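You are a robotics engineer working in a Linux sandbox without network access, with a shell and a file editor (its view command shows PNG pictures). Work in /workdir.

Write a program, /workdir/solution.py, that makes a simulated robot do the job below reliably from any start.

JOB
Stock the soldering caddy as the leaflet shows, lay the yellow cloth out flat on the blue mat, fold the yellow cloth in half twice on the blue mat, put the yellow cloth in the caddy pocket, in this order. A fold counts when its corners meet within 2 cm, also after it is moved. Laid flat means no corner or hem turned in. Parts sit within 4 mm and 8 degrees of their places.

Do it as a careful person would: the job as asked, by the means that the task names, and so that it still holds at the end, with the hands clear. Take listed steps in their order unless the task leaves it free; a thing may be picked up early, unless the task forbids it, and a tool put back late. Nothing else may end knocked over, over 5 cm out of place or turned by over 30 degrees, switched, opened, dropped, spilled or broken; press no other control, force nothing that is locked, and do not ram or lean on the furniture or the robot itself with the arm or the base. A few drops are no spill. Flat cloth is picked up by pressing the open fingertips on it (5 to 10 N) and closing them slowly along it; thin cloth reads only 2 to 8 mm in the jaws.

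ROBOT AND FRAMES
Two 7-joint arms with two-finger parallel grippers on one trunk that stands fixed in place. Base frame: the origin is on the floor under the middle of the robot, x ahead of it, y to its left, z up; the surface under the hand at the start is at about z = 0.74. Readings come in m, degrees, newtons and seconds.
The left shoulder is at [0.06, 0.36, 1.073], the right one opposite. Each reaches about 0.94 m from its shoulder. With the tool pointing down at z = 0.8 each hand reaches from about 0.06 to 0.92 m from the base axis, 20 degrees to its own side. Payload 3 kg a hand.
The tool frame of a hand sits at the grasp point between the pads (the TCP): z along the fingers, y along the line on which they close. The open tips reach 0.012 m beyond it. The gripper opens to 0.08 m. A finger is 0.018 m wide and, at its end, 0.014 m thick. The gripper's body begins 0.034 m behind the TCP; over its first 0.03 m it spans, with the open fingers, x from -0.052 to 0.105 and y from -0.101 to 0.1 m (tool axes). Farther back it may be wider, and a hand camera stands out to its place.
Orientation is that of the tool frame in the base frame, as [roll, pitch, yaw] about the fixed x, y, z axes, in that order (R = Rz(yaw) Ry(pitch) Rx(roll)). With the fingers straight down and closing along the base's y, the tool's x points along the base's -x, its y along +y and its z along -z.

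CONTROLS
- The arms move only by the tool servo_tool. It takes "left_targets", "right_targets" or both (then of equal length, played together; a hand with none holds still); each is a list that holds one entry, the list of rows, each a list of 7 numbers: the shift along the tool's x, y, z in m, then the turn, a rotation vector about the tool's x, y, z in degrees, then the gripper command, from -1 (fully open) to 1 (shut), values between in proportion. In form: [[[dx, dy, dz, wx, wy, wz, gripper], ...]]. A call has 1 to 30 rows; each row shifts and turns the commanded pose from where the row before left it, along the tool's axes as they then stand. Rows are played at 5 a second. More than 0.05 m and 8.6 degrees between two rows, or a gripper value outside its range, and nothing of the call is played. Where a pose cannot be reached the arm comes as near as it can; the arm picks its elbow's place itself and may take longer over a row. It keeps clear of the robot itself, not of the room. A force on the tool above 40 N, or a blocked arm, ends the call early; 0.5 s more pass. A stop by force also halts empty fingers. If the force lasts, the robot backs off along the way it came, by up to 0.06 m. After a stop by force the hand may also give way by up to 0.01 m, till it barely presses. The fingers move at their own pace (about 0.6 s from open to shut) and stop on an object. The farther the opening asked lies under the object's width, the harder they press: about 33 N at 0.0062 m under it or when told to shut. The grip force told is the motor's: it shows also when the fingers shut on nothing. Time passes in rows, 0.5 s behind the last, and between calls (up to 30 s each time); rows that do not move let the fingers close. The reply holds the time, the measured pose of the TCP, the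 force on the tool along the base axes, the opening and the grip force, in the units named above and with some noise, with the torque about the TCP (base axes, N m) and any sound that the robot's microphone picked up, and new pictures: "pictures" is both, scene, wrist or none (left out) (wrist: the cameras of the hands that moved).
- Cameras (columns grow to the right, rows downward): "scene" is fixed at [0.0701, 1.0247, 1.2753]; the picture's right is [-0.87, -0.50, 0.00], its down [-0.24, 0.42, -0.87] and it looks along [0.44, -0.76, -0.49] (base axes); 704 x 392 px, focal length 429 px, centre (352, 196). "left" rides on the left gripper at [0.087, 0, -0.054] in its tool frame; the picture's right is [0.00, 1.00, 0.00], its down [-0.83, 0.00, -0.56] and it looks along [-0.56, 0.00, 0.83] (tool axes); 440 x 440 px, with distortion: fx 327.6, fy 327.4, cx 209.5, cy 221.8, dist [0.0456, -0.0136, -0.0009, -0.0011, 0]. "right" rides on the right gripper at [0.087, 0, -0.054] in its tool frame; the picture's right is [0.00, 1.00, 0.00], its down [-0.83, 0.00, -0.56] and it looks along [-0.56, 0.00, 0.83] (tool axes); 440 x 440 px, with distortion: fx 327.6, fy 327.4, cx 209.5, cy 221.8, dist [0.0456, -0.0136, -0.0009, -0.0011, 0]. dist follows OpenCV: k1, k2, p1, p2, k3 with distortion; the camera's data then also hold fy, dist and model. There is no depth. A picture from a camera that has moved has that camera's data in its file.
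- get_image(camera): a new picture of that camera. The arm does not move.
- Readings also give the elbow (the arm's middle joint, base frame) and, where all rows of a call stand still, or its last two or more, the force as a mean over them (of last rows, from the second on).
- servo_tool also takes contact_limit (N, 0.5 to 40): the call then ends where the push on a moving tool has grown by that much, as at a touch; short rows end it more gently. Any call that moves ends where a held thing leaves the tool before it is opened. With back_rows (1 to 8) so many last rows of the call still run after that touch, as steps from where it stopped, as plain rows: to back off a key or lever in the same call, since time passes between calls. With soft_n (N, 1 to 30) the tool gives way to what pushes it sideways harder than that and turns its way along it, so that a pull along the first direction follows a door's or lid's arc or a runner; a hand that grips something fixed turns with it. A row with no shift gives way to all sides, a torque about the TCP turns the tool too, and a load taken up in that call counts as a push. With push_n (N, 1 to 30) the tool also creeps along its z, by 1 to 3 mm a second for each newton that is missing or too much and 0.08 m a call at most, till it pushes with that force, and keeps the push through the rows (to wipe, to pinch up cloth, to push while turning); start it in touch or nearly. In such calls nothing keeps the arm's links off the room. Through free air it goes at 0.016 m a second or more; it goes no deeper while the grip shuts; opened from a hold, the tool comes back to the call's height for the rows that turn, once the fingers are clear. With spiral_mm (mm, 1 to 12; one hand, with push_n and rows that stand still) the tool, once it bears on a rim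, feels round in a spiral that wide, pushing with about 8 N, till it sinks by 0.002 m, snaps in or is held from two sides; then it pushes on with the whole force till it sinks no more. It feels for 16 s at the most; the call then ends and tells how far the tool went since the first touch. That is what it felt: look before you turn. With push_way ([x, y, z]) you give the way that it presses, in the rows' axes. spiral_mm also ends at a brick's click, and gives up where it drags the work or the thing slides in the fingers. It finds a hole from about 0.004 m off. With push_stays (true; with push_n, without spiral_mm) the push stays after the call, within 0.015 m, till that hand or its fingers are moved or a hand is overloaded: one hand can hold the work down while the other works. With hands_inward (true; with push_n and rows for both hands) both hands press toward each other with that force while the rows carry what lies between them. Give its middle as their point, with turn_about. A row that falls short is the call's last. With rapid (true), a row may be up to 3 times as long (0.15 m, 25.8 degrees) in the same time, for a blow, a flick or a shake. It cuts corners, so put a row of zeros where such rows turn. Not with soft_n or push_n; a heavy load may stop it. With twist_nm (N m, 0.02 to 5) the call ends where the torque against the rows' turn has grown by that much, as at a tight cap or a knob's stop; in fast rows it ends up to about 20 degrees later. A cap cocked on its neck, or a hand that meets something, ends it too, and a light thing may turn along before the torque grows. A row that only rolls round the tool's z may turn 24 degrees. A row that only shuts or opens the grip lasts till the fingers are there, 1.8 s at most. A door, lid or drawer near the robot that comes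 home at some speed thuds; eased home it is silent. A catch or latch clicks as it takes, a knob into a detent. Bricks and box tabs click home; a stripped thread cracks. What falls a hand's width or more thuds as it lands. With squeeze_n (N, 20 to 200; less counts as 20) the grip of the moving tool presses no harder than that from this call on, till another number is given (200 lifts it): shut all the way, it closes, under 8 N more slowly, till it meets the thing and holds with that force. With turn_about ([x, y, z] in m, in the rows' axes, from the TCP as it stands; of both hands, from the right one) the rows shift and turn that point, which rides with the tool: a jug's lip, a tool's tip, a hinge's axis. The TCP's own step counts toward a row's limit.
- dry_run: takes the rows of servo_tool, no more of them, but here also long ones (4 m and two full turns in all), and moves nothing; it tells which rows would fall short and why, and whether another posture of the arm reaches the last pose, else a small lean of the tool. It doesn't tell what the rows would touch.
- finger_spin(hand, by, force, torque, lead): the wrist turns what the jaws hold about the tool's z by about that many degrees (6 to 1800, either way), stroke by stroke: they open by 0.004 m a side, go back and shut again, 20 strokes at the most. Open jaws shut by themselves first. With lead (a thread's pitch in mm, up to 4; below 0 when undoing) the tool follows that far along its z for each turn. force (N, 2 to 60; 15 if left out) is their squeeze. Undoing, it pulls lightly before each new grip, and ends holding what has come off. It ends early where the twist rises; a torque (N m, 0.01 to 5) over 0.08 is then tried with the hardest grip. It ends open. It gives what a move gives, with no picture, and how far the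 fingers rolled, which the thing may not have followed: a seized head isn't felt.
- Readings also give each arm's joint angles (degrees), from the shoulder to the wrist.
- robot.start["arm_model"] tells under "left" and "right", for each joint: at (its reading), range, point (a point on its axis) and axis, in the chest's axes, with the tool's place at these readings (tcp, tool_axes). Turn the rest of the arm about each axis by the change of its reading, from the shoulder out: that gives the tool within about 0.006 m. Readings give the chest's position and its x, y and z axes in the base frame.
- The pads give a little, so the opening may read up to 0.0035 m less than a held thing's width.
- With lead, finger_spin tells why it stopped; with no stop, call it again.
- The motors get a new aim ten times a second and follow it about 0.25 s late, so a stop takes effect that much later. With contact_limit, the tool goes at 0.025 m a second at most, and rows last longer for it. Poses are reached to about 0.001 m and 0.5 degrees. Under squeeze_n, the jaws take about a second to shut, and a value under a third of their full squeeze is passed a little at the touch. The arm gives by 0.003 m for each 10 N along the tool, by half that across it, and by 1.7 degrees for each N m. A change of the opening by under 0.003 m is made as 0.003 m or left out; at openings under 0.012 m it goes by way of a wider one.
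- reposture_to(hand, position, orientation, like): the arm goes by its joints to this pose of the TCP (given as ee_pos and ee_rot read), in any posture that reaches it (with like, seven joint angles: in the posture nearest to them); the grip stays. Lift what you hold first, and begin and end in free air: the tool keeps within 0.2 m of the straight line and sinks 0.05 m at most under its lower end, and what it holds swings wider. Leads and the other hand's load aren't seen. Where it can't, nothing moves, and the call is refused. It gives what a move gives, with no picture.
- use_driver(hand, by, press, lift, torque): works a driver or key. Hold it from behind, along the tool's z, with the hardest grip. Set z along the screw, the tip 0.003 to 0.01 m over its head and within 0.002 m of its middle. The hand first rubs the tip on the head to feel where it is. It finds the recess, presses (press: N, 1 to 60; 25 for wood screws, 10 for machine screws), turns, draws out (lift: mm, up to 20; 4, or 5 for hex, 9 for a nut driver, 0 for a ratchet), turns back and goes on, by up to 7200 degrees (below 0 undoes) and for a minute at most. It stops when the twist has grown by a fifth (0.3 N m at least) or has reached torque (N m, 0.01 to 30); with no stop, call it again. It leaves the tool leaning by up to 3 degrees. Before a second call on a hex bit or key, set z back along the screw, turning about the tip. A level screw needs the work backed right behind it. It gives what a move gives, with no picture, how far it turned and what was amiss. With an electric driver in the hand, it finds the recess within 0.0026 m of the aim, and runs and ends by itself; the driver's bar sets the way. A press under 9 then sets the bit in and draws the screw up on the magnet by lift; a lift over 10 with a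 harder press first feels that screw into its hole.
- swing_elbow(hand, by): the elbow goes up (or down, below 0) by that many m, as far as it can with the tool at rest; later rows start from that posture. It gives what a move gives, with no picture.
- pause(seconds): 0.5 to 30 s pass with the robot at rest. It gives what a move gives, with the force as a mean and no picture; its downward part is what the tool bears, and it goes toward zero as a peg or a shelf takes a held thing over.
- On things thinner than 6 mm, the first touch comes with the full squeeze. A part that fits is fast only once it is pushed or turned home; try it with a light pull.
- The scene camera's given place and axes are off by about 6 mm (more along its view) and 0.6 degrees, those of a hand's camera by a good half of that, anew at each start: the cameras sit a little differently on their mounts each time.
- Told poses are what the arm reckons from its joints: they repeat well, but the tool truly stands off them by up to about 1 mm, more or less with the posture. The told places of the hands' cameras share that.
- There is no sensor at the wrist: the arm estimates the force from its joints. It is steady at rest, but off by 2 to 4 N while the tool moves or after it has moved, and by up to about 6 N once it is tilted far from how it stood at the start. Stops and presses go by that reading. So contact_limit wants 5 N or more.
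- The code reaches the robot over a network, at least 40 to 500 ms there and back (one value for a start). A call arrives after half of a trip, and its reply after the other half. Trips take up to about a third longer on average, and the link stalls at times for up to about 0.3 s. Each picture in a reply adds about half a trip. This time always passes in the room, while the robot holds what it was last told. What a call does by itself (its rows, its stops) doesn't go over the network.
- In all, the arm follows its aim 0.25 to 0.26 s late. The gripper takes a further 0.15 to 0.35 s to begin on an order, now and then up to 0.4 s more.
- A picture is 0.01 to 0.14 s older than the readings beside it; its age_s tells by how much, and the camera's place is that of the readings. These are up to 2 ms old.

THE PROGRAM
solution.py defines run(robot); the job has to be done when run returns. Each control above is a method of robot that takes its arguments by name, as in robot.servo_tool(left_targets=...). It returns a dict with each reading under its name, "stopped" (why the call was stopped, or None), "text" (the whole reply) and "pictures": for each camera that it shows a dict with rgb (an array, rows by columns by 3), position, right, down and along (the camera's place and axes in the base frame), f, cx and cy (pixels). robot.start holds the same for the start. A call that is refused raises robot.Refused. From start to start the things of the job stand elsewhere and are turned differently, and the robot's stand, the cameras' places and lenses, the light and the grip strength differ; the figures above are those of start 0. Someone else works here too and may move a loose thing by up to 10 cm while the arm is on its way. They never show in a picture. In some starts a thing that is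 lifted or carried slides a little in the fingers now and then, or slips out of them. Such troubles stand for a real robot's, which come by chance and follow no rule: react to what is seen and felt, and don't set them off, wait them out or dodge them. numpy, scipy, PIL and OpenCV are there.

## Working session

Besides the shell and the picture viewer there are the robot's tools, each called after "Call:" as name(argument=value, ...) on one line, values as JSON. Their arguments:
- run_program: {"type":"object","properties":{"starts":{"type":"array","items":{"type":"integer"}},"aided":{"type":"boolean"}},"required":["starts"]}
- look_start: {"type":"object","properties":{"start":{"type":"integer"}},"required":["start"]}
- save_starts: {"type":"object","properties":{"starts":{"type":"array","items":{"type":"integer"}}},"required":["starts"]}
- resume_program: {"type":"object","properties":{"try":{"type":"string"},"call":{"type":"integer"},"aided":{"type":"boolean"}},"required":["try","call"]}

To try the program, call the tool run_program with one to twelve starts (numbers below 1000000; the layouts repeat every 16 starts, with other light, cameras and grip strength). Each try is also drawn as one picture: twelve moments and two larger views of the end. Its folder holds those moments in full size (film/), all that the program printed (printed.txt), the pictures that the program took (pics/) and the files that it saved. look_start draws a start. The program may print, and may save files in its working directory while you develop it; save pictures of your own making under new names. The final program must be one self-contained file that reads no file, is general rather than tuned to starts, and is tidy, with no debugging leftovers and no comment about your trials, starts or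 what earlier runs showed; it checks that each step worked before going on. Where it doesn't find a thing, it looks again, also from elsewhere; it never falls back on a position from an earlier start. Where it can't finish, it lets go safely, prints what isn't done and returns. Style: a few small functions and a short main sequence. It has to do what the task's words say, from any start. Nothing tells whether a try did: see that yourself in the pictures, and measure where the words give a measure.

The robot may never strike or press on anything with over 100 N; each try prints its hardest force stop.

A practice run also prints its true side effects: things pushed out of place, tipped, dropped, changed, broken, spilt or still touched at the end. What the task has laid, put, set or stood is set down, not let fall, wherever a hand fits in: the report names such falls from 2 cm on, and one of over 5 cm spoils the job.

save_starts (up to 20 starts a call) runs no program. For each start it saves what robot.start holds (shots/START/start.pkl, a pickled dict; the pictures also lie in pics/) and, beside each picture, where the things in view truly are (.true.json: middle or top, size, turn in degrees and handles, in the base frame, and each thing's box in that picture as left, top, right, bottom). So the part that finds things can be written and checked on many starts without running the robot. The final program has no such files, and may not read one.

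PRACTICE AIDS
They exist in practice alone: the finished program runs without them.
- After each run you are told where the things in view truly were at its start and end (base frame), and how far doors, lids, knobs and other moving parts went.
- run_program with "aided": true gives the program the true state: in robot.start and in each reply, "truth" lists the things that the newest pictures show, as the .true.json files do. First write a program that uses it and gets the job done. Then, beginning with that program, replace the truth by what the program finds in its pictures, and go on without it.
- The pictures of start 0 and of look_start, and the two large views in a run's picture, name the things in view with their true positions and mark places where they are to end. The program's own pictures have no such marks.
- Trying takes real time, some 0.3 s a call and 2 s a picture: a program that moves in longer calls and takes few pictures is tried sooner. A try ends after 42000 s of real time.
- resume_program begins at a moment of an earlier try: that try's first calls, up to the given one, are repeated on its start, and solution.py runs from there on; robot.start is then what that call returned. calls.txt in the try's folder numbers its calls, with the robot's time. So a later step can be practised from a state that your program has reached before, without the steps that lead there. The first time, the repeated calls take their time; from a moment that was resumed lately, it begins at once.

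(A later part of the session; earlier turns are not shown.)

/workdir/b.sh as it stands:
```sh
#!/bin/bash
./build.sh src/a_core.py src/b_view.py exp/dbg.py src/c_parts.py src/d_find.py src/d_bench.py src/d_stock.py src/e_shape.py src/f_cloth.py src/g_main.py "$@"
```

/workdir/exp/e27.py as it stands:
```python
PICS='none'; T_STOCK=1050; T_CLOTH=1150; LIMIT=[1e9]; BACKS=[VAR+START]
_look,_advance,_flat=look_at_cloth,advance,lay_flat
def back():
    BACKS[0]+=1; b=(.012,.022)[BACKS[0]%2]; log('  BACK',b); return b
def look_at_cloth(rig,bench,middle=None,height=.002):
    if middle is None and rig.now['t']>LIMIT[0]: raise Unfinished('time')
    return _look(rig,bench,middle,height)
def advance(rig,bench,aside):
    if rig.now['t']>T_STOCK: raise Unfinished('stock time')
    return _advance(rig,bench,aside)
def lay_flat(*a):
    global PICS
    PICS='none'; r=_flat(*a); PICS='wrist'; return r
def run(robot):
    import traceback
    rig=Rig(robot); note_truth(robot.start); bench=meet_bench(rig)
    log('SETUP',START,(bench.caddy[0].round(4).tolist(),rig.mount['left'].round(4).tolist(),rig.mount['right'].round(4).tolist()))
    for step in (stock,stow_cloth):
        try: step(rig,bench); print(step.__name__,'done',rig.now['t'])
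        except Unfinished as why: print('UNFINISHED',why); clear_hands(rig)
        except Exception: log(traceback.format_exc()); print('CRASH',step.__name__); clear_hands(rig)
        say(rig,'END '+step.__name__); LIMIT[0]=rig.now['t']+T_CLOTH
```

```bash
cd /workdir && cat src/f_cloth.py
```

```text
# ---------------------------------------------------------------- the cloth: taking it and laying it

BITE, GAP, INSET = 0.045, 0.008, 0.009
THICK, RIDGE = 0.002, 0.044
ONCE_OFF, TWICE_OFF, STOWED_OFF = 0.007, 0.009, 0.015
EMPTY, TWOFOLD, FOURFOLD = 0.0009, 0.0018, 0.0033


class Pinch:
    """A grip on the cloth's edge: one finger on the mat outside it, the other on the cloth."""

    def __init__(self, hand, point, normal, to_partner, layers=1, lean=None, bite=BITE):
        self.hand, self.point, self.normal, self.layers = hand, point, normal, layers
        self.bite, self.wide, self.floor = bite, bite + GAP, 0.0
        self.calm, self.least = (-0.2, EMPTY) if layers == 1 else (0.0, 0.003 if hand == "left" else 0.0015)
        self.inward = across(normal) * np.sign(across(normal) @ to_partner)
        self.yaw = heading(self.inward)
        if lean is None:
            lean = np.interp(norm(to_partner), [0.13, 0.22], [14 if hand == "left" else 22, 0])
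        self.upright = leaned(tool(self.yaw), self.inward, lean)
        self.R = leaned(self.upright, -normal, 0.4 + 1.6 * layers)
        self.start, self.end = point - normal * (bite - GAP) / 2, point - normal * (bite - 0.006)

    def pose(self, xy, height, turned=0.0):
        """The pose that has the shut fingertips at a height over the mat."""
        p, R = in_reach(self.hand, above(xy, height + 0.012), turn(UP, turned) @ self.upright)
        return above(xy, height + tip_depth(R, 0.002)), R

    def pressing(self, height, opening=None):
        """The pose that has the open fingertips at a height over the cloth."""
        R = in_reach(self.hand, above(self.start, self.floor + height + 0.016), self.R)[1]
        return above(self.start, self.floor + THICK * self.layers + height + tip_depth(R, self.wide if opening is None else opening)), R

    def margin(self, terrain):
        """The least room that the reach, the mat's edge and the things on the bench leave to this grip."""
        p = above(self.start, self.floor + 0.004 + tip_depth(self.R, self.wide))
        wrist = abs(nearest(self.yaw - easy_yaw(self.hand, p), 0))
        reach = min(reach_left(self.hand, above(xy, 0.014), self.R) for xy in (self.start, self.end))
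        on_mat = (self.point + self.normal * (GAP + 0.014) - terrain.bench.corner)[0] + 0.008
        return min(reach + 0.01, on_mat, (150 - wrist) / 1000, self.stretch() - self.calm, terrain.room_for_hand((p, self.R), self.wide))

    def stretch(self):
        """How far the arm is out beyond the folded postures in which a pressing hand chatters."""
        return norm(self.end - 0.21 * self.R[:2, 2] - SHOULDER[self.hand][:2]) - 0.47


class Ridge(Pinch):
    """A grip with both fingers on the cloth, which rises between them along the line to the other hand."""

    def __init__(self, hand, point, to_partner, layers, leans):
        super().__init__(hand, point, across(unit(to_partner)), to_partner, layers)
        self.start = self.end = point
        self.wide, self.calm, self.least = RIDGE, 0.02, TWOFOLD
        for lean in leans:
            self.R = self.upright = leaned(tool(self.yaw), to_partner, lean)
            if self.stretch() > 0.06:
                break


class HemRidge(Ridge):
    """The left hand's ridge at the hems of two layers: it lands nearly upright, and then tips onto the lower one."""

    def __init__(self, hem, to_partner):
        super().__init__("left", hem + to_partner * 0.002, to_partner, 2, [6])
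        self.upright, self.least = leaned(self.R, to_partner, 16), FOURFOLD


class Lip(Pinch):
    """A grip on both faces of a hem that stands up; the fingers pass over one that lies flat."""

    def __init__(self, pinch):
        super().__init__(pinch.hand, pinch.point + pinch.inward * 0.004, pinch.normal, pinch.inward)
        self.start = self.end = self.point - self.normal * 0.014
        self.wide, self.R = 0.04, self.upright


def edge_grips(left, right, outward, leans=(None, None), **options):
    """Both hands' grips on the edge between two corners."""
    along = unit(left - right)
    left, right = left - along * INSET, right + along * INSET
    return [Pinch("left", left, outward, right - left, lean=leans[0], **options),
            Pinch("right", right, outward, left - right, lean=leans[1], **options)]


def sheet_grips(corners):
    """Both ends of the open cloth's middle line."""
    left, right = corners[:2].mean(0), corners[2:].mean(0)
    way = unit(right - left)
    return [Ridge("left", left + way * 0.018, way, 1, [0]), Ridge("right", right - way * 0.018, -way, 1, [0, 8, 15, 22])]


def strip_grips(hem, spine):
    """Both ends of the strip's middle line."""
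    way = unit(spine - hem)
    return [HemRidge(hem, way), Ridge("right", spine - way * 0.012, -way, 2, [24])]


def stack_grips(corners):
    """Both ends of the folded cloth's near edge."""
    return edge_grips(corners[0], corners[3], across(unit(corners[0] - corners[3])), (5, 24), layers=4, bite=0.037)


def elbow_room(grips):
    return min(arms_apart(*((above(xy, 0.014), g.R) for g, xy in zip(grips, places)))
               for places in ([g.start for g in grips], [g.end for g in grips]))


def come_over(rig, grips):
    """Brings the open hands just over their grips, the left one from its own side."""
    if all(g.hand == "left" for g in grips):
        rig.travel("right", *RIGHT_REST)
    for g in grips[::-1]:
        p, R = g.pressing(0.12)
        aside = [0, 0.12, 0.03] if g.hand == "left" and len(grips) > 1 else 0
        if not rig.go({g.hand: [in_reach(g.hand, p + aside, g.R) + (g.wide,)]}):
            return False
    return rig.go({g.hand: [g.pressing(height) for height in (0.08, 0.035, 0.02, 0.012, 0.008)] for g in grips})


def stroke(rig, grip, shift, tip):
    """Presses both hands down, while the left one slides inward or tips about its fingertips."""
    (p, R), steps = rig.pose("left"), np.clip(np.arange(8) / 5, 0, 1)
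    axes = [leaned(R, grip.inward, tip * s) for s in steps]
    track = [(p + (R - S)[:, 2] * 0.012 + np.r_[grip.inward * shift * s, 0], S, grip.wide) for s, S in zip(steps, axes)]
    rig.play({"left": track, "right": [(*rig.pose("right"), grip.wide)] * 8}, push_n=7, squeeze_n=200)


def hem_shown(rig, grip):
    """How far the cloth reaches out behind the middles of the left fingertips, at the one where it is least."""
    view, (p, R), behind = rig.view("left"), rig.pose("left"), np.arange(0.04, 0, -0.0005)
    tips = [above(p + R @ [0, side * 0.029, 0.012], 0) for side in (1, -1)]
    on_cloth = [sample(yellow(view), view.pixels(tip - np.outer(behind, np.r_[grip.inward, 0]))) > 0.5 for tip in tips]
    return min(max(behind[seen], default=0) for seen in on_cloth)


def bare_lower_hem(rig, grip):
    """Slides the top layer back till enough of the hem below it shows, and tips the fingers onto that."""
    slid, more = 0.0, 0.01
    stroke(rig, grip, 0, 0)
    while more > 0.002 and slid < 0.024:
        stroke(rig, grip, more, 0)
        slid, more = slid + more, min(0.0125 - hem_shown(rig, grip), 0.007)
        log("  hem lacks", more)  #DEV
    stroke(rig, grip, 0, 16)


def gather(rig, grips):
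    """Presses the open fingers on the cloth and shuts them slowly."""
    hands, least = [g.hand for g in grips], 0.01 + THICK * grips[-1].layers
    for attempt in range(3):
        wide = min(grips[0].wide, max(rig.width(hand) for hand in hands))
        openings = np.r_[[wide] * 6, np.arange(wide - 0.0045, least + 0.001, -0.0045), [least] * 2]
        shifts = (wide - np.r_[wide, wide, openings[:-2]]) / 2
        stop = rig.play({g.hand: [(rig.pose(g.hand)[0] + np.r_[unit(g.end - g.start), 0] * s, rig.pose(g.hand)[1], opening)
                                  for s, opening in zip(shifts, openings)] for g in grips}, push_n=7, squeeze_n=200)
        if not stop or max(rig.width(hand) for hand in hands) < 0.02:
            break
    rig.play({hand: [(*raised(rig.pose(hand), 0.001), 0)] * 4 for hand in hands})


def pinch_up(rig, grips):
    """Takes the cloth by these grips; lets go again unless all hands hold all its layers."""
    hands = [g.hand for g in grips]
    if come_over(rig, grips):
        if isinstance(grips[0], HemRidge):
            bare_lower_hem(rig, grips[0])
        gather(rig, grips)
        for g in grips:
            if rig.width(g.hand) < min(g.least, TWOFOLD) and rig.go({g.hand: [g.pressing(up) + (g.wide,) for up in (0.012, 0.02, 0.02, 0.012, 0.008)]}):
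                log("  REGRIP", g.hand)  #DEV
                gather(rig, [g])
        say(rig, "pinched %s %d stretch %s" % (type(grips[0]).__name__, grips[-1].layers, np.round([g.stretch() for g in grips], 2)), hands)  #DEV
        if all(rig.width(g.hand) > g.least for g in grips):
            return True
    log("  PINCH FAILED")  #DEV
    rig.play({hand: [(*raised(rig.pose(hand), up), 0.04) for up in (0.003, 0.004, 0.005, 0.02, 0.05)] for hand in hands})
    return False


class Carry:
    """The hands that hold the cloth; they move as one, given by their middle and the heading along the held edge."""

    def __init__(self, rig, grips):
        self.rig, self.grips, self.hands = rig, grips, [g.hand for g in grips]
        places = [rig.pose(g.hand)[0][:2] if rig else g.end for g in grips]
        self.start, self.half = np.mean(places, 0), norm(places[0] - places[-1]) / 2
        self.line = nearest(heading(places[0] - places[-1] if self.half else across(grips[0].normal)), 80)

    def poses(self, middle, height, line):
        return [g.pose(middle + toward(line) * self.half * side, height, line - self.line) for g, side in zip(self.grips, (1, -1))]

    def move(self, stages, speed, **options):
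        return self.rig.move(dict(zip(self.hands, zip(*(self.poses(*stage) for stage in stages)))), speed, **options)

    def lift(self, over, to, height, line):
        """Peels the cloth off the mat and takes it, hanging, to a place."""
        over = (self.start + over) / 2
        stages = [(self.start, 0.04, self.line), (over, height * 0.7, self.line)]
        stages += [(over + (to - over) * s, height + 0.02, self.line + (line - self.line) * s) for s in (0.2, 0.4, 0.6, 0.8, 1)]
        self.move(stages + [(to, height, line)] * 3, 0.18, pictures=PICS)

    def tighten(self, middle, height, line, most):
        """Parts the hands, each by so much at the most, till the cloth between them is taut."""
        track, before = [], self.half
        for self.half in np.arange(before, np.clip(0.139, before, before + most) + 0.003, 0.0025):
            track.append([pose + (self.rig.opening[hand],) for hand, pose in zip(HANDS, self.poses(middle, height, line))])
        stop = self.rig.play(dict(zip(HANDS, zip(*track))), contact_limit=6)
        self.half = norm(self.rig.pose("left")[0] - self.rig.pose("right")[0]) / 2 - 0.003 * bool(stop)
        say(self.rig, "tightened %.3f to %.3f" % (2 * before, 2 * self.half))  #DEV

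    def lay(self, hem, way, length, laid, line, floor=0.0, drag=0.05):
        """Lays so much of the hanging length along a way, the trailing hem ending at a place."""
        top = floor + length
        stages = [(hem - way * drag, top + 0.012), (hem - way * (drag - 0.04), top - 0.008), (hem + way * (laid + 0.025), top - laid - 0.01)]
        self.move([stage + (line,) for stage in stages], 0.12)

    def is_flipped(self, way, line):
        """Whether cloth that is laid along a way comes to lie the other side up."""
        return toward(heading(self.grips[0].normal) + line - self.line) @ way < 0

    def let_go(self, way, flipped, wide=BITE + GAP):
        """Opens the fingers so that the cloth between them unrolls along the way; a hem that is turned over is wiped open."""
        if flipped:
            steps = [(0, 0, 0.03), (0, 0, 0.03)] + [(s, 0, 0.03) for s in np.arange(0.014, wide + 0.022, 0.012)]
        else:
            opening = np.linspace(0.02, wide, 5)
            steps = [(s / 2, 0, w) for s, w in zip(np.r_[0, 0, opening], np.r_[opening, wide, wide])]
        steps += [(steps[-1][0], up, steps[-1][2]) for up in (0.02, 0.05)]
        tracks = {hand: [] for hand in self.hands}
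        for hand, (s, up, opening) in itertools.product(self.hands, steps):
            p, R = self.rig.pose(hand)
            q, S = in_reach(hand, p + np.r_[way * s, up], R)
            tracks[hand].append((q + UP * (tip_depth(S, opening) - tip_depth(R, 0.002)), S, opening))
        self.rig.play(tracks, pictures=PICS)


# ---------------------------------------------------------------- the cloth: where to lay it

def room_on_mat(terrain, corners):
    x, y = (corners - terrain.bench.corner).T
    hems = np.linspace(corners, np.roll(corners, 1, 0), 12).reshape(-1, 2)
    room = terrain.room(np.c_[hems, [MAT + 0.003] * len(hems)])
    return min(x.min() - 0.005, y.min() + 0.405, room.min() - 0.012 - np.mean(room < 0))


def carry_margins(terrain, grips, line, stages):
    """The room for both hands at these stages (middle, height, how far they may lean to reach) of laying the cloth."""
    carry = Carry(None, grips)
    for middle, height, lean in stages:
        for g, side in zip(grips, (1, -1)):
            yield lean + reach_left(g.hand, above(middle + toward(line) * carry.half * side, height), turn(UP, line - carry.line) @ g.upright)
        poses = carry.poses(middle, height, line)
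        yield 2 * (arms_apart(*poses) - 0.04)
        yield from (2 * terrain.room_for_hand(pose, 0.03) for pose in poses)


def grip_margins(terrain, grips):
    yield from (g.stretch() - g.calm for g in grips)
    yield 2 * (elbow_room(grips) - 0.04)
    yield from (g.margin(terrain) for g in grips)


def flat_margins(terrain, middle, u):
    """The room for laying the open cloth, for taking its far edge and for taking its middle line."""
    corners = corners_of(middle, u, SIDE, SIDE)
    yield room_on_mat(terrain, corners)
    yield from grip_margins(terrain, sheet_grips(corners))
    grips = edge_grips(*corners[1:3], u)
    yield from grip_margins(terrain, grips)
    yield from carry_margins(terrain, grips, heading(u) + 90, [(middle - u * 0.11, 0.01, 0.06), (middle + u * 0.17, 0.27, 0.12)])


def strip_margins(terrain, middle, u):
    """The room for laying the cloth as a strip along u with its spine on the right, and for taking that up."""
    hem, spine = (middle + across(u) * side * SIDE / 4 for side in (1, -1))
    yield room_on_mat(terrain, corners_of(middle, u, SIDE, SIDE / 2))
    yield from grip_margins(terrain, strip_grips(hem, spine))
    grips = sheet_grips(corners_of(middle, u, SIDE, SIDE))
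    yield from carry_margins(terrain, grips, heading(u), [(hem, 0.13, 0.05), (spine, 0.01, 0.04)])


def stack_margins(terrain, middle, u):
    """The room for laying the cloth folded twice, from far to near, and for taking it up again."""
    corners = corners_of(middle, u, SIDE / 2, SIDE / 2)
    yield room_on_mat(terrain, corners)
    yield from grip_margins(terrain, stack_grips(corners))
    grips = strip_grips(corners[:2].mean(0) - across(u) * 0.013, corners[2:].mean(0))
< truncated lines 288-304 >
...", best[0] - terrain.bench.corner, heading(best[1]), np.round(list(margins(terrain, *best)), 3))  #DEV
    return best


# ---------------------------------------------------------------- the cloth: laying it flat

def tip_grips(shape, top_only):
    """One-hand grips at the outline's tips, by the edge or on the top layer, each with its tip."""
    for i, hand, side in itertools.product(shape.tips or [0], HANDS, (1, -1)):
        out = shape.line(i - 15, i + 15)[1]
        if top_only:
            yield i, Ridge(hand, shape[i] - out * 0.045, out * side, 2, [0])
        else:
            yield i, Pinch(hand, shape[i] - out * 0.004, out, across(out) * side)


def draw_out(rig, bench, shape, grip):
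    """Lifts the cloth with one hand and draws it out on the mat, so that a corner of it trails; tells where the hand was."""
    hand, row = grip.hand, min(0.29, 0.58 - bench.corner[0])
    end, way = (bench.corner + [row, -0.37], toward(-87)) if hand == "right" else (bench.corner + [row - 0.14, -0.07], toward(125))
    if not pinch_up(rig, [grip]):
        return grip.point
    R = tool(nearest(grip.yaw + heading(way) - heading(grip.normal), easy_yaw(hand, above(end, 0)), 180))
    back = max(s for s in np.arange(0.1, 0.34, 0.02) if s < 0.11 or reach_left(hand, above(end - way * s, 0.36)) > -0.1)
    rig.go({hand: [(above(grip.end, 0.08), None), in_reach(hand, above(shape.middle, 0.3), grip.R), in_reach(hand, above(end - way * back, 0.38), R)]})
    rig.move({hand: [in_reach(hand, above(end - way * back * s, z), R) for s, z in ((0.85, 0.31), (0.55, 0.19), (0.1, 0.045), (0, 0.03))]})
    Carry(rig, [grip]).let_go(way, R[:2, 1] @ way * (grip.upright[:2, 1] @ grip.normal) < 0, 0.03)
    return end + way * BITE / 2


def sweep(rig, terrain, shape, tried):
    """Draws the cloth out by its best tip."""
    grips = []
    for i, grip in tip_grips(shape, shape.is_folded()):
        worth = shape.corner(i)[1] + 8 * norm(shape[i] - shape.middle) - sum(norm(shape[i] - p) < 0.06 for p in tried)
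        worth += 0.2 * (grip.hand == "right") - abs(nearest(grip.yaw - easy_yaw(grip.hand, above(shape[i], 0)), 0)) / 1000
        grips.append((worth + 30 * min(grip.margin(terrain), 0) - 2 * (grip.margin(terrain) < 0) + 6 * min(grip.stretch(), 0), grip))
    grip = max(grips, key=lambda pair: pair[0])[1]
    log("  sweep", grip.hand, grip.point, shape.is_folded())  #DEV
    return tried[-2:] + [draw_out(rig, terrain.bench, shape, grip)]


def fetch_back(rig, terrain, shape):
    """Draws cloth that lies on the caddy or its board back onto the mat."""
    spots = [shape.middle + (point - shape.middle) * s for point in shape.ring[::20] for s in (0.2, 0.5, 0.7)]
    grips = [Ridge("right", spot, toward(yaw), 4, [0]) for spot in spots for yaw in (0, 45, 90)]
    for grip in grips:
        grip.floor = terrain.heights[terrain.cell(grip.point)] - MAT
    log("  fetch back")  #DEV
    return [draw_out(rig, terrain.bench, shape, max(grips, key=lambda grip: grip.margin(terrain)))]


def beside(shape, tip, side):
    """The place on the outline next to a tip at which to grip it, and the outward normal there."""
    point, normal = shape.line(tip + 2 * side, tip + 14 * side)
    return point + across(normal) * side * (INSET - 0.016), normal


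def spread_choices(shape):
    """Pairs of places on the outline to lift the cloth by, each with its worth; the first is at a corner."""
    looks = {i: shape.corner(i)[1] for i in shape.tips}
    for i, s, k in itertools.product(shape.tips, (-1, 1), range(60, 200)):
        j = i + k * s
        length, other = norm(shape[j] - shape[i]), looks.get(j % len(shape.ring))
        if other is not None and -0.06 < length - SIDE < 0.02:
            worth = looks[i] + other + (0.2 + looks[i] * other) * np.exp(-((length - SIDE + 0.005) / 0.02) ** 2)
            yield worth - 8 * shape.waviness(i, j), beside(shape, i, s), beside(shape, j, -s)
        elif k % 4 == 0 and 0.14 < length < 0.28 and shape.waviness(j - 14, j + 14) < 0.008:
            worth = 1.5 * looks[i] - 2 * abs(length - 0.22) - 10 * shape.waviness(j - 14, j + 14)
            yield worth - 5 * shape.waviness(i, j), beside(shape, i, s), shape.line(j - 9, j + 9)


def plan_spread(terrain, shape, tried):
    """The best two grips that the hands can take, and the hand that has the corner; far edges come to lie flatter."""
    plans = []
    for (worth, *places), hands in itertools.product(spread_choices(shape), (HANDS, HANDS[::-1])):
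        apart = places[0][0] - places[1][0]
        grips = sorted((Pinch(h, *place, apart * s) for h, place, s in zip(hands, places, (-1, 1))), key=lambda g: g.hand)
        line = nearest(heading(grips[0].end - grips[1].end), 80)
        if -5 < line < 182:
            worth -= abs(line - 90) / 400 + sum(0.25 * (norm(g.point - p) < 0.05) for g in grips for p in tried)
            worth += 0.15 * (hands[0] == "left") + 2 * shape.area / SIDE ** 2 * all(g.normal @ toward(line - 90) > 0 for g in grips)
            plans.append((worth + 4 * sum(min(g.stretch(), 0) for g in grips), grips, hands[0]))
    for worth, grips, lead in sorted(plans, key=lambda plan: -plan[0]):
        if worth > -0.3 and min(g.margin(terrain) for g in grips) > 0 and elbow_room(grips) > 0.055:
            log("  plan", worth, lead, np.array([g.point for g in grips]), elbow_room(grips))  #DEV
            return grips, lead


def spread(rig, shape, place, tried, grips, lead):
    """Lifts the cloth with both hands till it hangs free, and lays it down from far to near."""
    if not pinch_up(rig, grips):
        return tried + [g.point for g in grips] * 2
    carry, (middle, u) = Carry(rig, grips), place
    line, length = heading(u) + 90, SIDE - BITE
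    carry.lift(shape.middle, middle + u * 0.1, length + 0.04, line)
    carry.tighten(middle + u * 0.1, length + 0.04, line, 0.07)
    rest = max(SIDE / 2 - INSET - carry.half - 0.015, 0)
    end = middle - u * (length - SIDE / 2) + toward(line) * (rest if lead == "left" else -rest)
    length += min(rest, 0.025)
    carry.move([(end + u * (length - 0.03), length + 0.035, line)] * 3, 0.18)
    carry.lay(end + u * length, -u, length, length - 0.045, line)
    carry.move([(end, 0.005, line)], 0.1)
    log("  laid flipped", carry.is_flipped(-u, line))  #DEV
    carry.let_go(-u, carry.is_flipped(-u, line))
    return [rig.pose(hand)[0][:2] for hand in HANDS]


def wipe(rig, terrain, hand, corner, out, length):
    """Strokes a corner outward with shut fingertips, just clear of the mat."""
    stages = [(length, 0.13), (length, 0.03), (length, 0.012), (length, 0.0035), (0.012, 0.0035), (0.007, 0.0035), (0.007, 0.012)]
    strokes = []
    for yaw in heading(out) + np.arange(0, 360, 45):
        axes = [in_reach(hand, above(corner - out * back, 0.014), tool(yaw))[1] for back, _ in stages]
        poses = [(above(corner - out * back, height + tip_depth(R, 0)), R, 0) for (back, height), R in zip(stages, axes)]
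        room = min(min(terrain.room_for_hand(pose[:2], 0), reach_left(hand, *pose[:2]) + 0.01, 0.015) for pose in poses[3:6])
        strokes.append((room - abs(nearest(yaw - easy_yaw(hand, poses[0][0]), 0)) / 20000, poses))
    room, poses = max(strokes, key=lambda stroke: stroke[0])
    log("  wipe", hand, corner, length, room)  #DEV
    if room > 0 and rig.go({hand: poses[:2]}):
        rig.move({hand: poses[2:]}, 0.06)
    rig.lift([hand], 0.14)


def smooth(rig, terrain, shape, u):
    """Wipes out the corners that are turned in; gives the shape as seen from right above it then."""
    for look in range(3):
        shape = look_at_cloth(rig, terrain.bench, shape.middle)
        middle, u, size = shape.frame(u)
        corners = corners_of(middle, u, *size)
        missing = shape.missing(corners)
        shape.flaw()  #DEV
        if look == 2 or not 0.008 + 0.002 * look < missing.max() < 0.04:
            return shape
        for i in (i for i in (2, 3, 0, 1) if missing[i] > 0.008):
            park(rig, terrain.bench, HANDS[i < 2])
            wipe(rig, terrain, HANDS[i >= 2], corners[i], unit(corners[i] - middle), 2 * missing[i] + 0.04)


def uncurl(rig, corners):
    """Takes the near hem by its faces where a pinch has left it standing up; bends it the other way and lays it back."""
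    u = -across(unit(corners[0] - corners[3]))
    grips = [Lip(g) for g in edge_grips(corners[0], corners[3], -u)]
    if not come_over(rig, grips):
        return
    rig.play({g.hand: [g.pressing(0.004, w) + (w,) for w in np.r_[g.wide, np.linspace(g.wide, 0, 8), 0, 0]] for g in grips})
    say(rig, "lip grip")  #DEV
    held = [g for g in grips if rig.width(g.hand) > EMPTY]
    for g in set(grips) - set(held):
        rig.lift([g.hand], 0.1)
    if held:
        carry, way = Carry(rig, held), u if len(held) > 1 else 0.7 * u + 0.4 * held[0].inward
        arc = [(carry.start + way * s, height, carry.line) for s, height in ((0.005, 0.025), (0.05, 0.055), (0.11, 0.06), (0.17, 0.022))]
        carry.move(arc + [(carry.start + way * 0.18, 0.01, carry.line)] * 3 + arc[::-1] + [(carry.start - u * 0.004, back(), carry.line)], 0.12)
        carry.let_go(np.zeros(2), False, 0.04)


def lay_flat(rig, terrain, place):
    """Works the cloth open step by step; gives its corners once it lies flat where it can be folded."""
    tried, areas, allowed = [], [], 0.009
    for attempt in range(30):
        shape = look_at_cloth(rig, terrain.bench)
        if shape.flaw() < 0.032:
            shape = smooth(rig, terrain, shape, place[1])
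        if shape.flaw() < 0.015:
            uncurl(rig, shape.corners(place[1]))
            shape = look_at_cloth(rig, terrain.bench, shape.middle)
            corners = shape.corners(place[1])
            log("  ridge margins", np.round(list(grip_margins(terrain, sheet_grips(corners))), 3))  #DEV
            if shape.flaw() < allowed and min(grip_margins(terrain, sheet_grips(corners))) > -0.005:
                return corners
            allowed = min(allowed + 0.001, 0.013)
        areas.append(shape.area / SIDE ** 2)
        stuck = len(areas) > 9 or len(areas) > 2 and max(areas[-2:]) < min(areas[-3] + 0.03, 0.8)
        plan = areas[-1] > 0.3 and not stuck and not shape.is_folded() and plan_spread(terrain, shape, tried)
        if plan:
            tried = spread(rig, shape, place, tried, *plan)
        elif shape.middle[1] > terrain.bench.corner[1] + 0.02:
            tried, areas = fetch_back(rig, terrain, look_at_cloth(rig, terrain.bench, terrain.bench.pocket, 0.02)), []
        else:
            tried, areas = sweep(rig, terrain, shape, tried), []
    raise Unfinished("the cloth could not be laid flat")


# ---------------------------------------------------------------- the cloth: folding it

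def drape(rig, grips, hem, way, drag):
    """Lifts the cloth by a ridge till its halves hang together, and drags them along a way as it lays them down."""
    carry, length, line = Carry(rig, grips), (SIDE - grips[0].wide) / 2, nearest(heading(way) + 90, 80, 180)
    start = hem - way * (drag + 0.02)
    carry.lift(carry.start, start, length + 0.02, line)
    carry.tighten(start, length + 0.02, line, 0.06 * carry.half)
    gaps("hanging")  #DEV
    carry.lay(hem - way * drag / 4, way, length, length - 0.04, line, 0, drag)
    carry.move([(hem + way * (length + 0.002), 0.004 * grips[-1].layers + 0.004, line)], 0.08, pictures=PICS)
    gaps("draped")  #DEV
    carry.let_go(way, False, 0.045)


def fold_once(rig, terrain, corners, place):
    """Folds the flat cloth into a strip; gives the strip's shape if the layers match."""
    grips, (middle, u) = sheet_grips(corners), place
    aimed(grips)  #DEV
    if pinch_up(rig, grips):
        drape(rig, grips, middle + across(u) * SIDE / 4, -across(u), 0.04)
        shape = look_at_cloth(rig, terrain.bench, middle, 0.003)
        gaps("ONCE")  #DEV
        if shape.mismatch(u, SIDE, SIDE / 2) < ONCE_OFF:
            return shape


def fold_again(rig, terrain, strip, along, place):
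    """Folds the strip into a square; tells whether the hands got hold of both layers."""
    corners, (middle, u) = strip.corners(along), place
    way = -across(unit(corners[1] - corners[0]))
    inside = corners[:2].mean(0) + way * SIDE / 4
    grips = strip_grips(strip.edge(inside, -way), strip.edge(inside, way))
    log("  strip margins", np.round(list(grip_margins(terrain, grips)), 3))  #DEV
    if not pinch_up(rig, grips):
        return False
    drape(rig, grips, middle + u * SIDE / 4, -u, 0.068)
    return True


def lay_in_pocket(rig, terrain, grips, corners):
    """Lifts the folded cloth by its spine and draws it into the pocket over the far rim, which combs its layers back."""
    carry, line = Carry(rig, grips), terrain.bench.pocket - [0, 0.01]
    carry.lift(corners.mean(0), line + [0.138, 0], 0.19, 90)
    gaps("carried")  #DEV
    stages = (0.138, 0.157), (0.09, 0.145), (0.03, 0.1), (-0.02, 0.06), (-0.054, HOLE_FLOOR - MAT + 0.012)
    carry.move([(line + [x, 0], height, 90) for x, height in stages], 0.1, pictures=PICS)
    log("  pocket room", np.array([terrain.room_for_hand(rig.pose(g.hand), 0.03) for g in grips]))  #DEV
    gaps("down")  #DEV
    carry.let_go(toward(180), False, 0.028)


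def into_pocket(rig, terrain, place):
    """Puts the cloth into the pocket if it is folded neatly; tells whether it lies there as neatly."""
    for attempt in range(3):
        shape = look_at_cloth(rig, terrain.bench, place[0], 0.005)
        gaps("TWICE")  #DEV
        if shape.mismatch(place[1], SIDE / 2, SIDE / 2) > TWICE_OFF:
            return False
        corners = shape.corners(place[1])
        log("  stack margins", np.round(list(grip_margins(terrain, stack_grips(corners))), 3))  #DEV
        if pinch_up(rig, stack_grips(corners)):
            gaps("stack")  #DEV
            lay_in_pocket(rig, terrain, stack_grips(corners), corners)
            shape = look_at_cloth(rig, terrain.bench, terrain.bench.pocket, HOLE_FLOOR - MAT + 0.005)
            gaps("POCKET")  #DEV
            log("  inside", abs(shape.ring - terrain.bench.pocket).max())  #DEV
            return shape.mismatch(toward(0), SIDE / 2, SIDE / 2) < STOWED_OFF and abs(shape.ring - terrain.bench.pocket).max() < 0.103
    return False


def stow_cloth(rig, bench):
    """Lays the cloth flat, folds it twice and puts it into the pocket; begins anew where the layers don't match."""
    look_at_cloth(rig, bench)
    terrain = Terrain(bench, bench.solids())
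    rig.keep_off = terrain.keep_off
    flat = best_place(terrain, range(0, 31, 5), flat_margins)
    strip = best_place(terrain, range(30, 61, 5), strip_margins)
    stack = best_place(terrain, range(0, 41, 10), stack_margins, 0.27)
    for attempt in range(8):
        shape = fold_once(rig, terrain, lay_flat(rig, terrain, flat), strip)
        if shape and fold_again(rig, terrain, shape, strip[1], stack) and into_pocket(rig, terrain, stack):
            return
    raise Unfinished("the cloth could not be folded neatly")
```

```bash
cd /workdir && cat t_smoke.py && cat exp/dbg.py && cat src/g_main.py
```

```text
# smoke test of the cloth chain with a synthetic cloth
from fake import *
L=int(sys.argv[1]); S.SLIP=L%2
T=start_truth(L); bc=T['caddy board']['centre']; c=(np.array([bc[0],bc[1]+.035,.772]),np.eye(3)); C=np.array(bc[:2])-[.185,.25]
W={'poly':C+[.2,-.2]+np.array([[0,.06],[.07,0],[.02,-.08],[-.06,-.03]]) if L%2 else S.corners_of(C+[.2,-.2],S.toward(40),.15,.15)}
def setc(poly,own): W['poly']=poly; S.TRUTH['yellow cloth']={'own_corners':np.c_[own,[.745]*4].tolist(),'lies_open':1,'top_z':.75}
class F(Fake):
    def get_image(s,camera):
        p=np.array(s.n[camera+'_ee_pos']); R=Ro.from_euler('xyz',s.n[camera+'_ee_rot'],degrees=True).as_matrix()
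        d=dict(position=p+R@S.LENS,right=R@[0,1,0],down=R@[-.829,0,-.559],along=R@[-.559,0,.829],f=327.,cx=215.,cy=220.,rgb=np.zeros((440,440,3),np.uint8)+np.uint8([60,100,140]))
        v=S.View(d,np.zeros(6)); cv2.fillPoly(d['rgb'],[np.int32(v.pixels(np.c_[W['poly'],[.744]*len(W['poly'])])*16)],(220,180,10),shift=4); cv2.fillPoly(d['rgb'],[np.int32(v.pixels(np.array([[C[0]+.41,C[1]+y,.74] for y in (-.12,.3)]+[[C[0]+.7,C[1]+y,.74] for y in (.3,-.12)])))],(220,220,220))
        return {'pictures':{camera:d}}
r=F(L,[]); del r.start['truth']; r.n.pop('truth'); setc(W['poly'],W['poly'])
def mb(rig):
    b=S.Bench(c,S.leaflet_parts(),[rig.view('left')]); b.grey=np.array([90.,90,90])
    fc=S.fit_caddy; S.set_right_camera(rig,b.parts,c); rig.mount['right']*=0; return b
S.meet_bench=mb
def st(rig,b):
    for p in b.parts: p.pose=b.seat(p,90)
S.stock=st; S.T_CLOTH=1500
def wrap(name,after,before=None):
    f=getattr(S,name)
    def g(*a):
        if before: before(*a)
        x=f(*a); after(*a); return x
    setattr(S,name,g)
wrap('sweep',lambda *a: setc(C+[.2,-.2]+np.array([[.1,.14],[.1,-.14],[-.1,-.05],[-.12,.14]]),W['poly']))
wrap('spread',lambda rig,sh,place,*a: setc(*[S.corners_of(*place,.295,.295)]*2))
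def draped(rig,grips,hem,way,*a):
    if grips[-1].layers==1: u=S.across(way); k=S.corners_of(hem+way*.07,u,.295,.145)
    else: k=S.corners_of(hem+way*.07,way,.146,.146)
    setc(k,k)
N=[0]
def pk(rig,t,g,c):
    N[0]+=1; k=S.corners_of(t.bench.pocket,S.toward(2),.147+.03*(N[0]==1),.147); setc(k,k)
wrap('lay_in_pocket',pk)
wrap('fetch_back',lambda *a: setc(C+[.2,-.2]+np.array([[.1,.14],[.1,-.14],[-.1,-.05],[-.12,.14]]),W['poly']))
W['ord']=[0,1,2,3]
wrap('drape',draped)
S.run(r); print(r.calls,r.n['t']); print('\n'.join(l[:170] for l in open('/tmp/off/log.txt').read().split('\n') if 'state' not in l and 'gaps' not in l and 'close' not in l and 'flat?' not in l)[-3000:])
import time as _time, os as _os
_T0=_time.time()
_LOG=open('log.txt','w')
try: START=int(_os.getcwd().split('start')[-1])
except Exception: START=0
VAR=START//16
TRUTH={}
def log(*a):
    print(*[np.round(x,4).tolist() if isinstance(x,(np.ndarray,np.floating,float)) else x for x in a],file=_LOG,flush=True)
def note_truth(reply):
    for t in reply.get('truth') or []: TRUTH[t['name']]=t
def say(rig, tag, hands=HANDS):
    n=rig.now
    log(tag, 't',n['t'], 'real %.0f'%(_time.time()-_T0), *[f"| {h[0]} {n[h+'_ee_pos']} F {n[h+'_ft_force']} w {n[h+'_grip_width']}" for h in hands])
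def cl(tag):
    c=TRUTH.get('yellow cloth')
    if c: log(tag,c['own_corners'],'open',c['lies_open'],'top',c['top_z'],{k:v for k,v in c.items() if k not in ('name','centre','corners','own_corners','lies_open','top_z','box')} or '')
TN={'mask bottle':'solder mask bottle','tinner pot':'tip tinner pot','paste jar':'solder paste jar'}
def tell(part, text):
    t=TRUTH.get(TN.get(part.name,part.name))
    if not part.pose: return log('  ',part.name,text,'NOT FOUND',t and t['centre'])
    log('  ',part.name,text,'at',part.pose[0].round(3),'tilt %.0f'%part.tilt(),*(['err',((part.pose[0]-t['centre'])*1000).round(1),'true tilt',t['tilt']] if t else []))
def true(): return np.array(TRUTH['yellow cloth']['own_corners'])
def gaps(tag):
    if 'yellow cloth' not in TRUTH: return
    c=true(); t=TRUTH['yellow cloth']; log(tag,'gaps',(np.sort([norm(c[i]-c[j]) for i in range(4) for j in range(i)])*1000).round().astype(int),'xy',(c[:,:2]*1000).round().astype(int),'z',((c[:,2]-MAT)*1000).round().astype(int),'top',round((t['top_z']-MAT)*1000),'open',t['lies_open'])
def aimed(grips):
    if 'yellow cloth' not in TRUTH: return
    c=true()[:,:2]; v=unit(grips[0].point-grips[1].point); u=-across(v); q=(c-grips[0].point)@np.c_[u,v]; o=np.argsort(-q[:,1])
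    log('AIM off',np.round([-1000*q[o[:2],0].mean(),-1000*q[o[2:],0].mean()],1),'len',np.round(1000*abs(q[o[::2],0]-q[o[1::2],0])),'z',((true()[o,2]-MAT)*1000).round(),'w',grips[0].wide,'open',TRUTH['yellow cloth']['lies_open'])
# ---------------------------------------------------------------- the job

def clear_hands(rig):
    """Sets down whatever a hand still holds, and takes both hands up."""
    for hand in HANDS:
        if rig.opening[hand] < 0.015 and rig.width(hand) > EMPTY:
            rig.move({hand: [(above(rig.pose(hand)[0], 0.02), None)]}, 0.05, contact_limit=7)
            rig.play({hand: [(*rig.pose(hand), rig.width(hand) + 0.02)] * 3})
    rig.lift(HANDS, CRUISE)


def run(robot):
    rig, undone = Rig(robot), ["stocking the caddy", "laying out, folding and stowing the cloth"]
    try:
        bench = meet_bench(rig)
        stock(rig, bench)
        undone.pop(0)
        stow_cloth(rig, bench)
    except (Unfinished, robot.Refused) as why:
        print("Not done: %s (%s)." % ("; ".join(undone), why))
        clear_hands(rig)
```

```bash
cd /workdir && cat > t_smoke2.py <<'EOF'
# smoke: uncurl with one or no hand holding
import re,sys
src=open('t_smoke.py').read()
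src=src.replace("S.run(r);","""_u=S.uncurl; K=[0]
def unc(rig,corners):
    K[0]+=1; w=rig.width; bad=[('left',),('right',),('left','right')][(K[0]+int(sys.argv[2]))%3]
    rig.width=lambda h: 0.0 if h in bad else w(h)
    try: _u(rig,corners)
    finally: del rig.width
S.uncurl=unc
S.run(r);""")
exec(src)
EOF
./b.sh exp/e27.py; (timeout 500 python3 t_smoke2.py 1 0 > /tmp/s0.txt 2>&1; timeout 500 python3 t_smoke2.py 2 2 > /tmp/s1.txt 2>&1); head -c 1500 /tmp/s0.txt; echo ......; head -c 1500 /tmp/s1.txt; grep -c Traceback /tmp/s0.txt /tmp/s1.txt
```

```text
1917 solution.py
st done 14.5
stow_cloth done 421.2
172 421.2
.4] missing [1.0, 1.0, 1.0, 1.0] 0.986
  strip margins [0.146, 0.108, 0.049, 0.093, 0.067]
  hem lacks 0.004
  hem lacks -0.0005
pinched HemRidge 2 stretch [0.17 0.13] t 169.0 real 3 | l [0.4899, -0.1512, 0.7651] F [0.0, -0.1, 0.1] w 0.004 | r [0.5847, -0.2251, 0.7676] F [0.0, 0.0, 0.1] w 0.004
tightened 0.120 to 0.130 t 174.4 real 3 | l [0.7075, -0.0227, 0.9] F [0.0, -0.1, 0.1] w 0.004 | r [0.7726, -0.1355, 0.9001] F [0.0, 0.0, 0.1] w 0.004
  folded? [-1.4, -1.7, -1.5, -2.3] missing [1.0, 1.0, 1.0, 1.0] 0.974
  stack margins [0.185, 0.093, 0.039, 0.118, 0.088]
pinched Pinch 4 stretch [0.18 0.09] t 203.3 real 3 | l [0.5304, -0.1268, 0.774] F [0.0, -0.1, 0.1] w 0.004 | r [0.594, -0.2369, 0.7758] F [0.0, 0.0, 0.1] w 0.004
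  pocket room [0.012400000356137753, 0.014999999664723873]
  inside 0.0888
  folded? [22.9, -5.6, 22.5, -5.4] missing [1.0, 1.0, 1.0, 1.0] 1.108
  fetch back
pinched Ridge 4 stretch [0.21] t 236.9 real 4 | r [0.5327, 0.1251, 0.783] F [0.0, 0.0, 0.1] w 0.004
  plan 2.8185 left [[0.6507, -0.0482], [0.6507, -0.3122]] 0.144
pinched Pinch 1 stretch [0.22 0.09] t 265.0 real 4 | l [0.6142, -0.0482, 0.7644] F [0.0, -0.1, 0.1] w 0.004 | r [0.6142, -0.3122, 0.7644] F [0.0, 0.0, 0.1] w 0.004
tightened 0.264 to 0.284 t 270.8 real 4 | l [0.6155, -0.0291, 1.042] F [0.0, -0.1, 0.1] w 0.004 | r [0.6794, -0.3059, 1.042] F [0.0, 0.0, 0.1] w 0.004
  laid flipped True
lip grip t 303.4 real 4 | l [0.3885, -0.0882, 0.758] F [0.0, -0.1, 0......
st done 14.9
stow_cloth done 433.1
173 433.1
1.0, 1.0, 1.0] 0.99
  strip margins [0.108, 0.117, 0.05, 0.096, 0.072]
  hem lacks 0.0045
  hem lacks 0.0
pinched HemRidge 2 stretch [0.13 0.14] t 172.0 real 3 | l [0.4899, -0.101, 0.7651] F [0.2, -0.1, 0.0] w 0.004 | r [0.5847, -0.1749, 0.7676] F [0.0, -0.1, -0.1] w 0.004
tightened 0.120 to 0.130 t 177.4 real 3 | l [0.7021, 0.0038, 0.9] F [0.2, -0.1, 0.0] w 0.004 | r [0.7858, -0.0959, 0.9006] F [0.0, -0.1, -0.1] w 0.004
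  folded? [-2.1, -1.1, -1.4, -1.6] missing [1.0, 1.0, 1.0, 1.0] 0.977
  stack margins [0.2, 0.142, 0.041, 0.109, 0.062]
pinched Pinch 4 stretch [0.2  0.14] t 207.1 real 3 | l [0.5459, -0.1292, 0.774] F [0.2, -0.1, 0.0] w 0.004 | r [0.6281, -0.2273, 0.7758] F [0.0, -0.1, -0.1] w 0.004
  pocket room [0.012400000356137753, 0.014999999664723873]
  inside 0.089
  folded? [22.1, -7.0, 22.3, -7.4] missing [1.0, 1.0, 1.0, 1.0] 1.092
  fetch back
pinched Ridge 4 stretch [0.24] t 241.5 real 3 | r [0.5318, 0.1749, 0.783] F [0.0, -0.1, -0.1] w 0.004
  plan 2.8185 left [[0.6507, 0.0018], [0.6507, -0.2622]] 0.144
pinched Pinch 1 stretch [0.19 0.1 ] t 269.6 real 4 | l [0.6142, 0.0018, 0.7644] F [0.2, -0.1, 0.0] w 0.004 | r [0.6142, -0.2622, 0.7644] F [0.0, -0.1, -0.1] w 0.004
tightened 0.264 to 0.284 t 275.4 real 4 | l [0.6155, 0.0209, 1.042] F [0.2, -0.1, 0.0] w 0.004 | r [0.6794, -0.2559, 1.042] F [0.0, -0.1, -0.1] w 0.004
  laid flipped True
lip grip t 308.0 real 4 | l [0.3891, -0.0385, 0.758] F [0.2, -0.1, 0.0] w 0.004 | r [0/tmp/s0.txt:0
/tmp/s1.txt:0
```

```bash
cd /workdir && cp solution.py exp/sol_044.py
```

```text
(no output)
```

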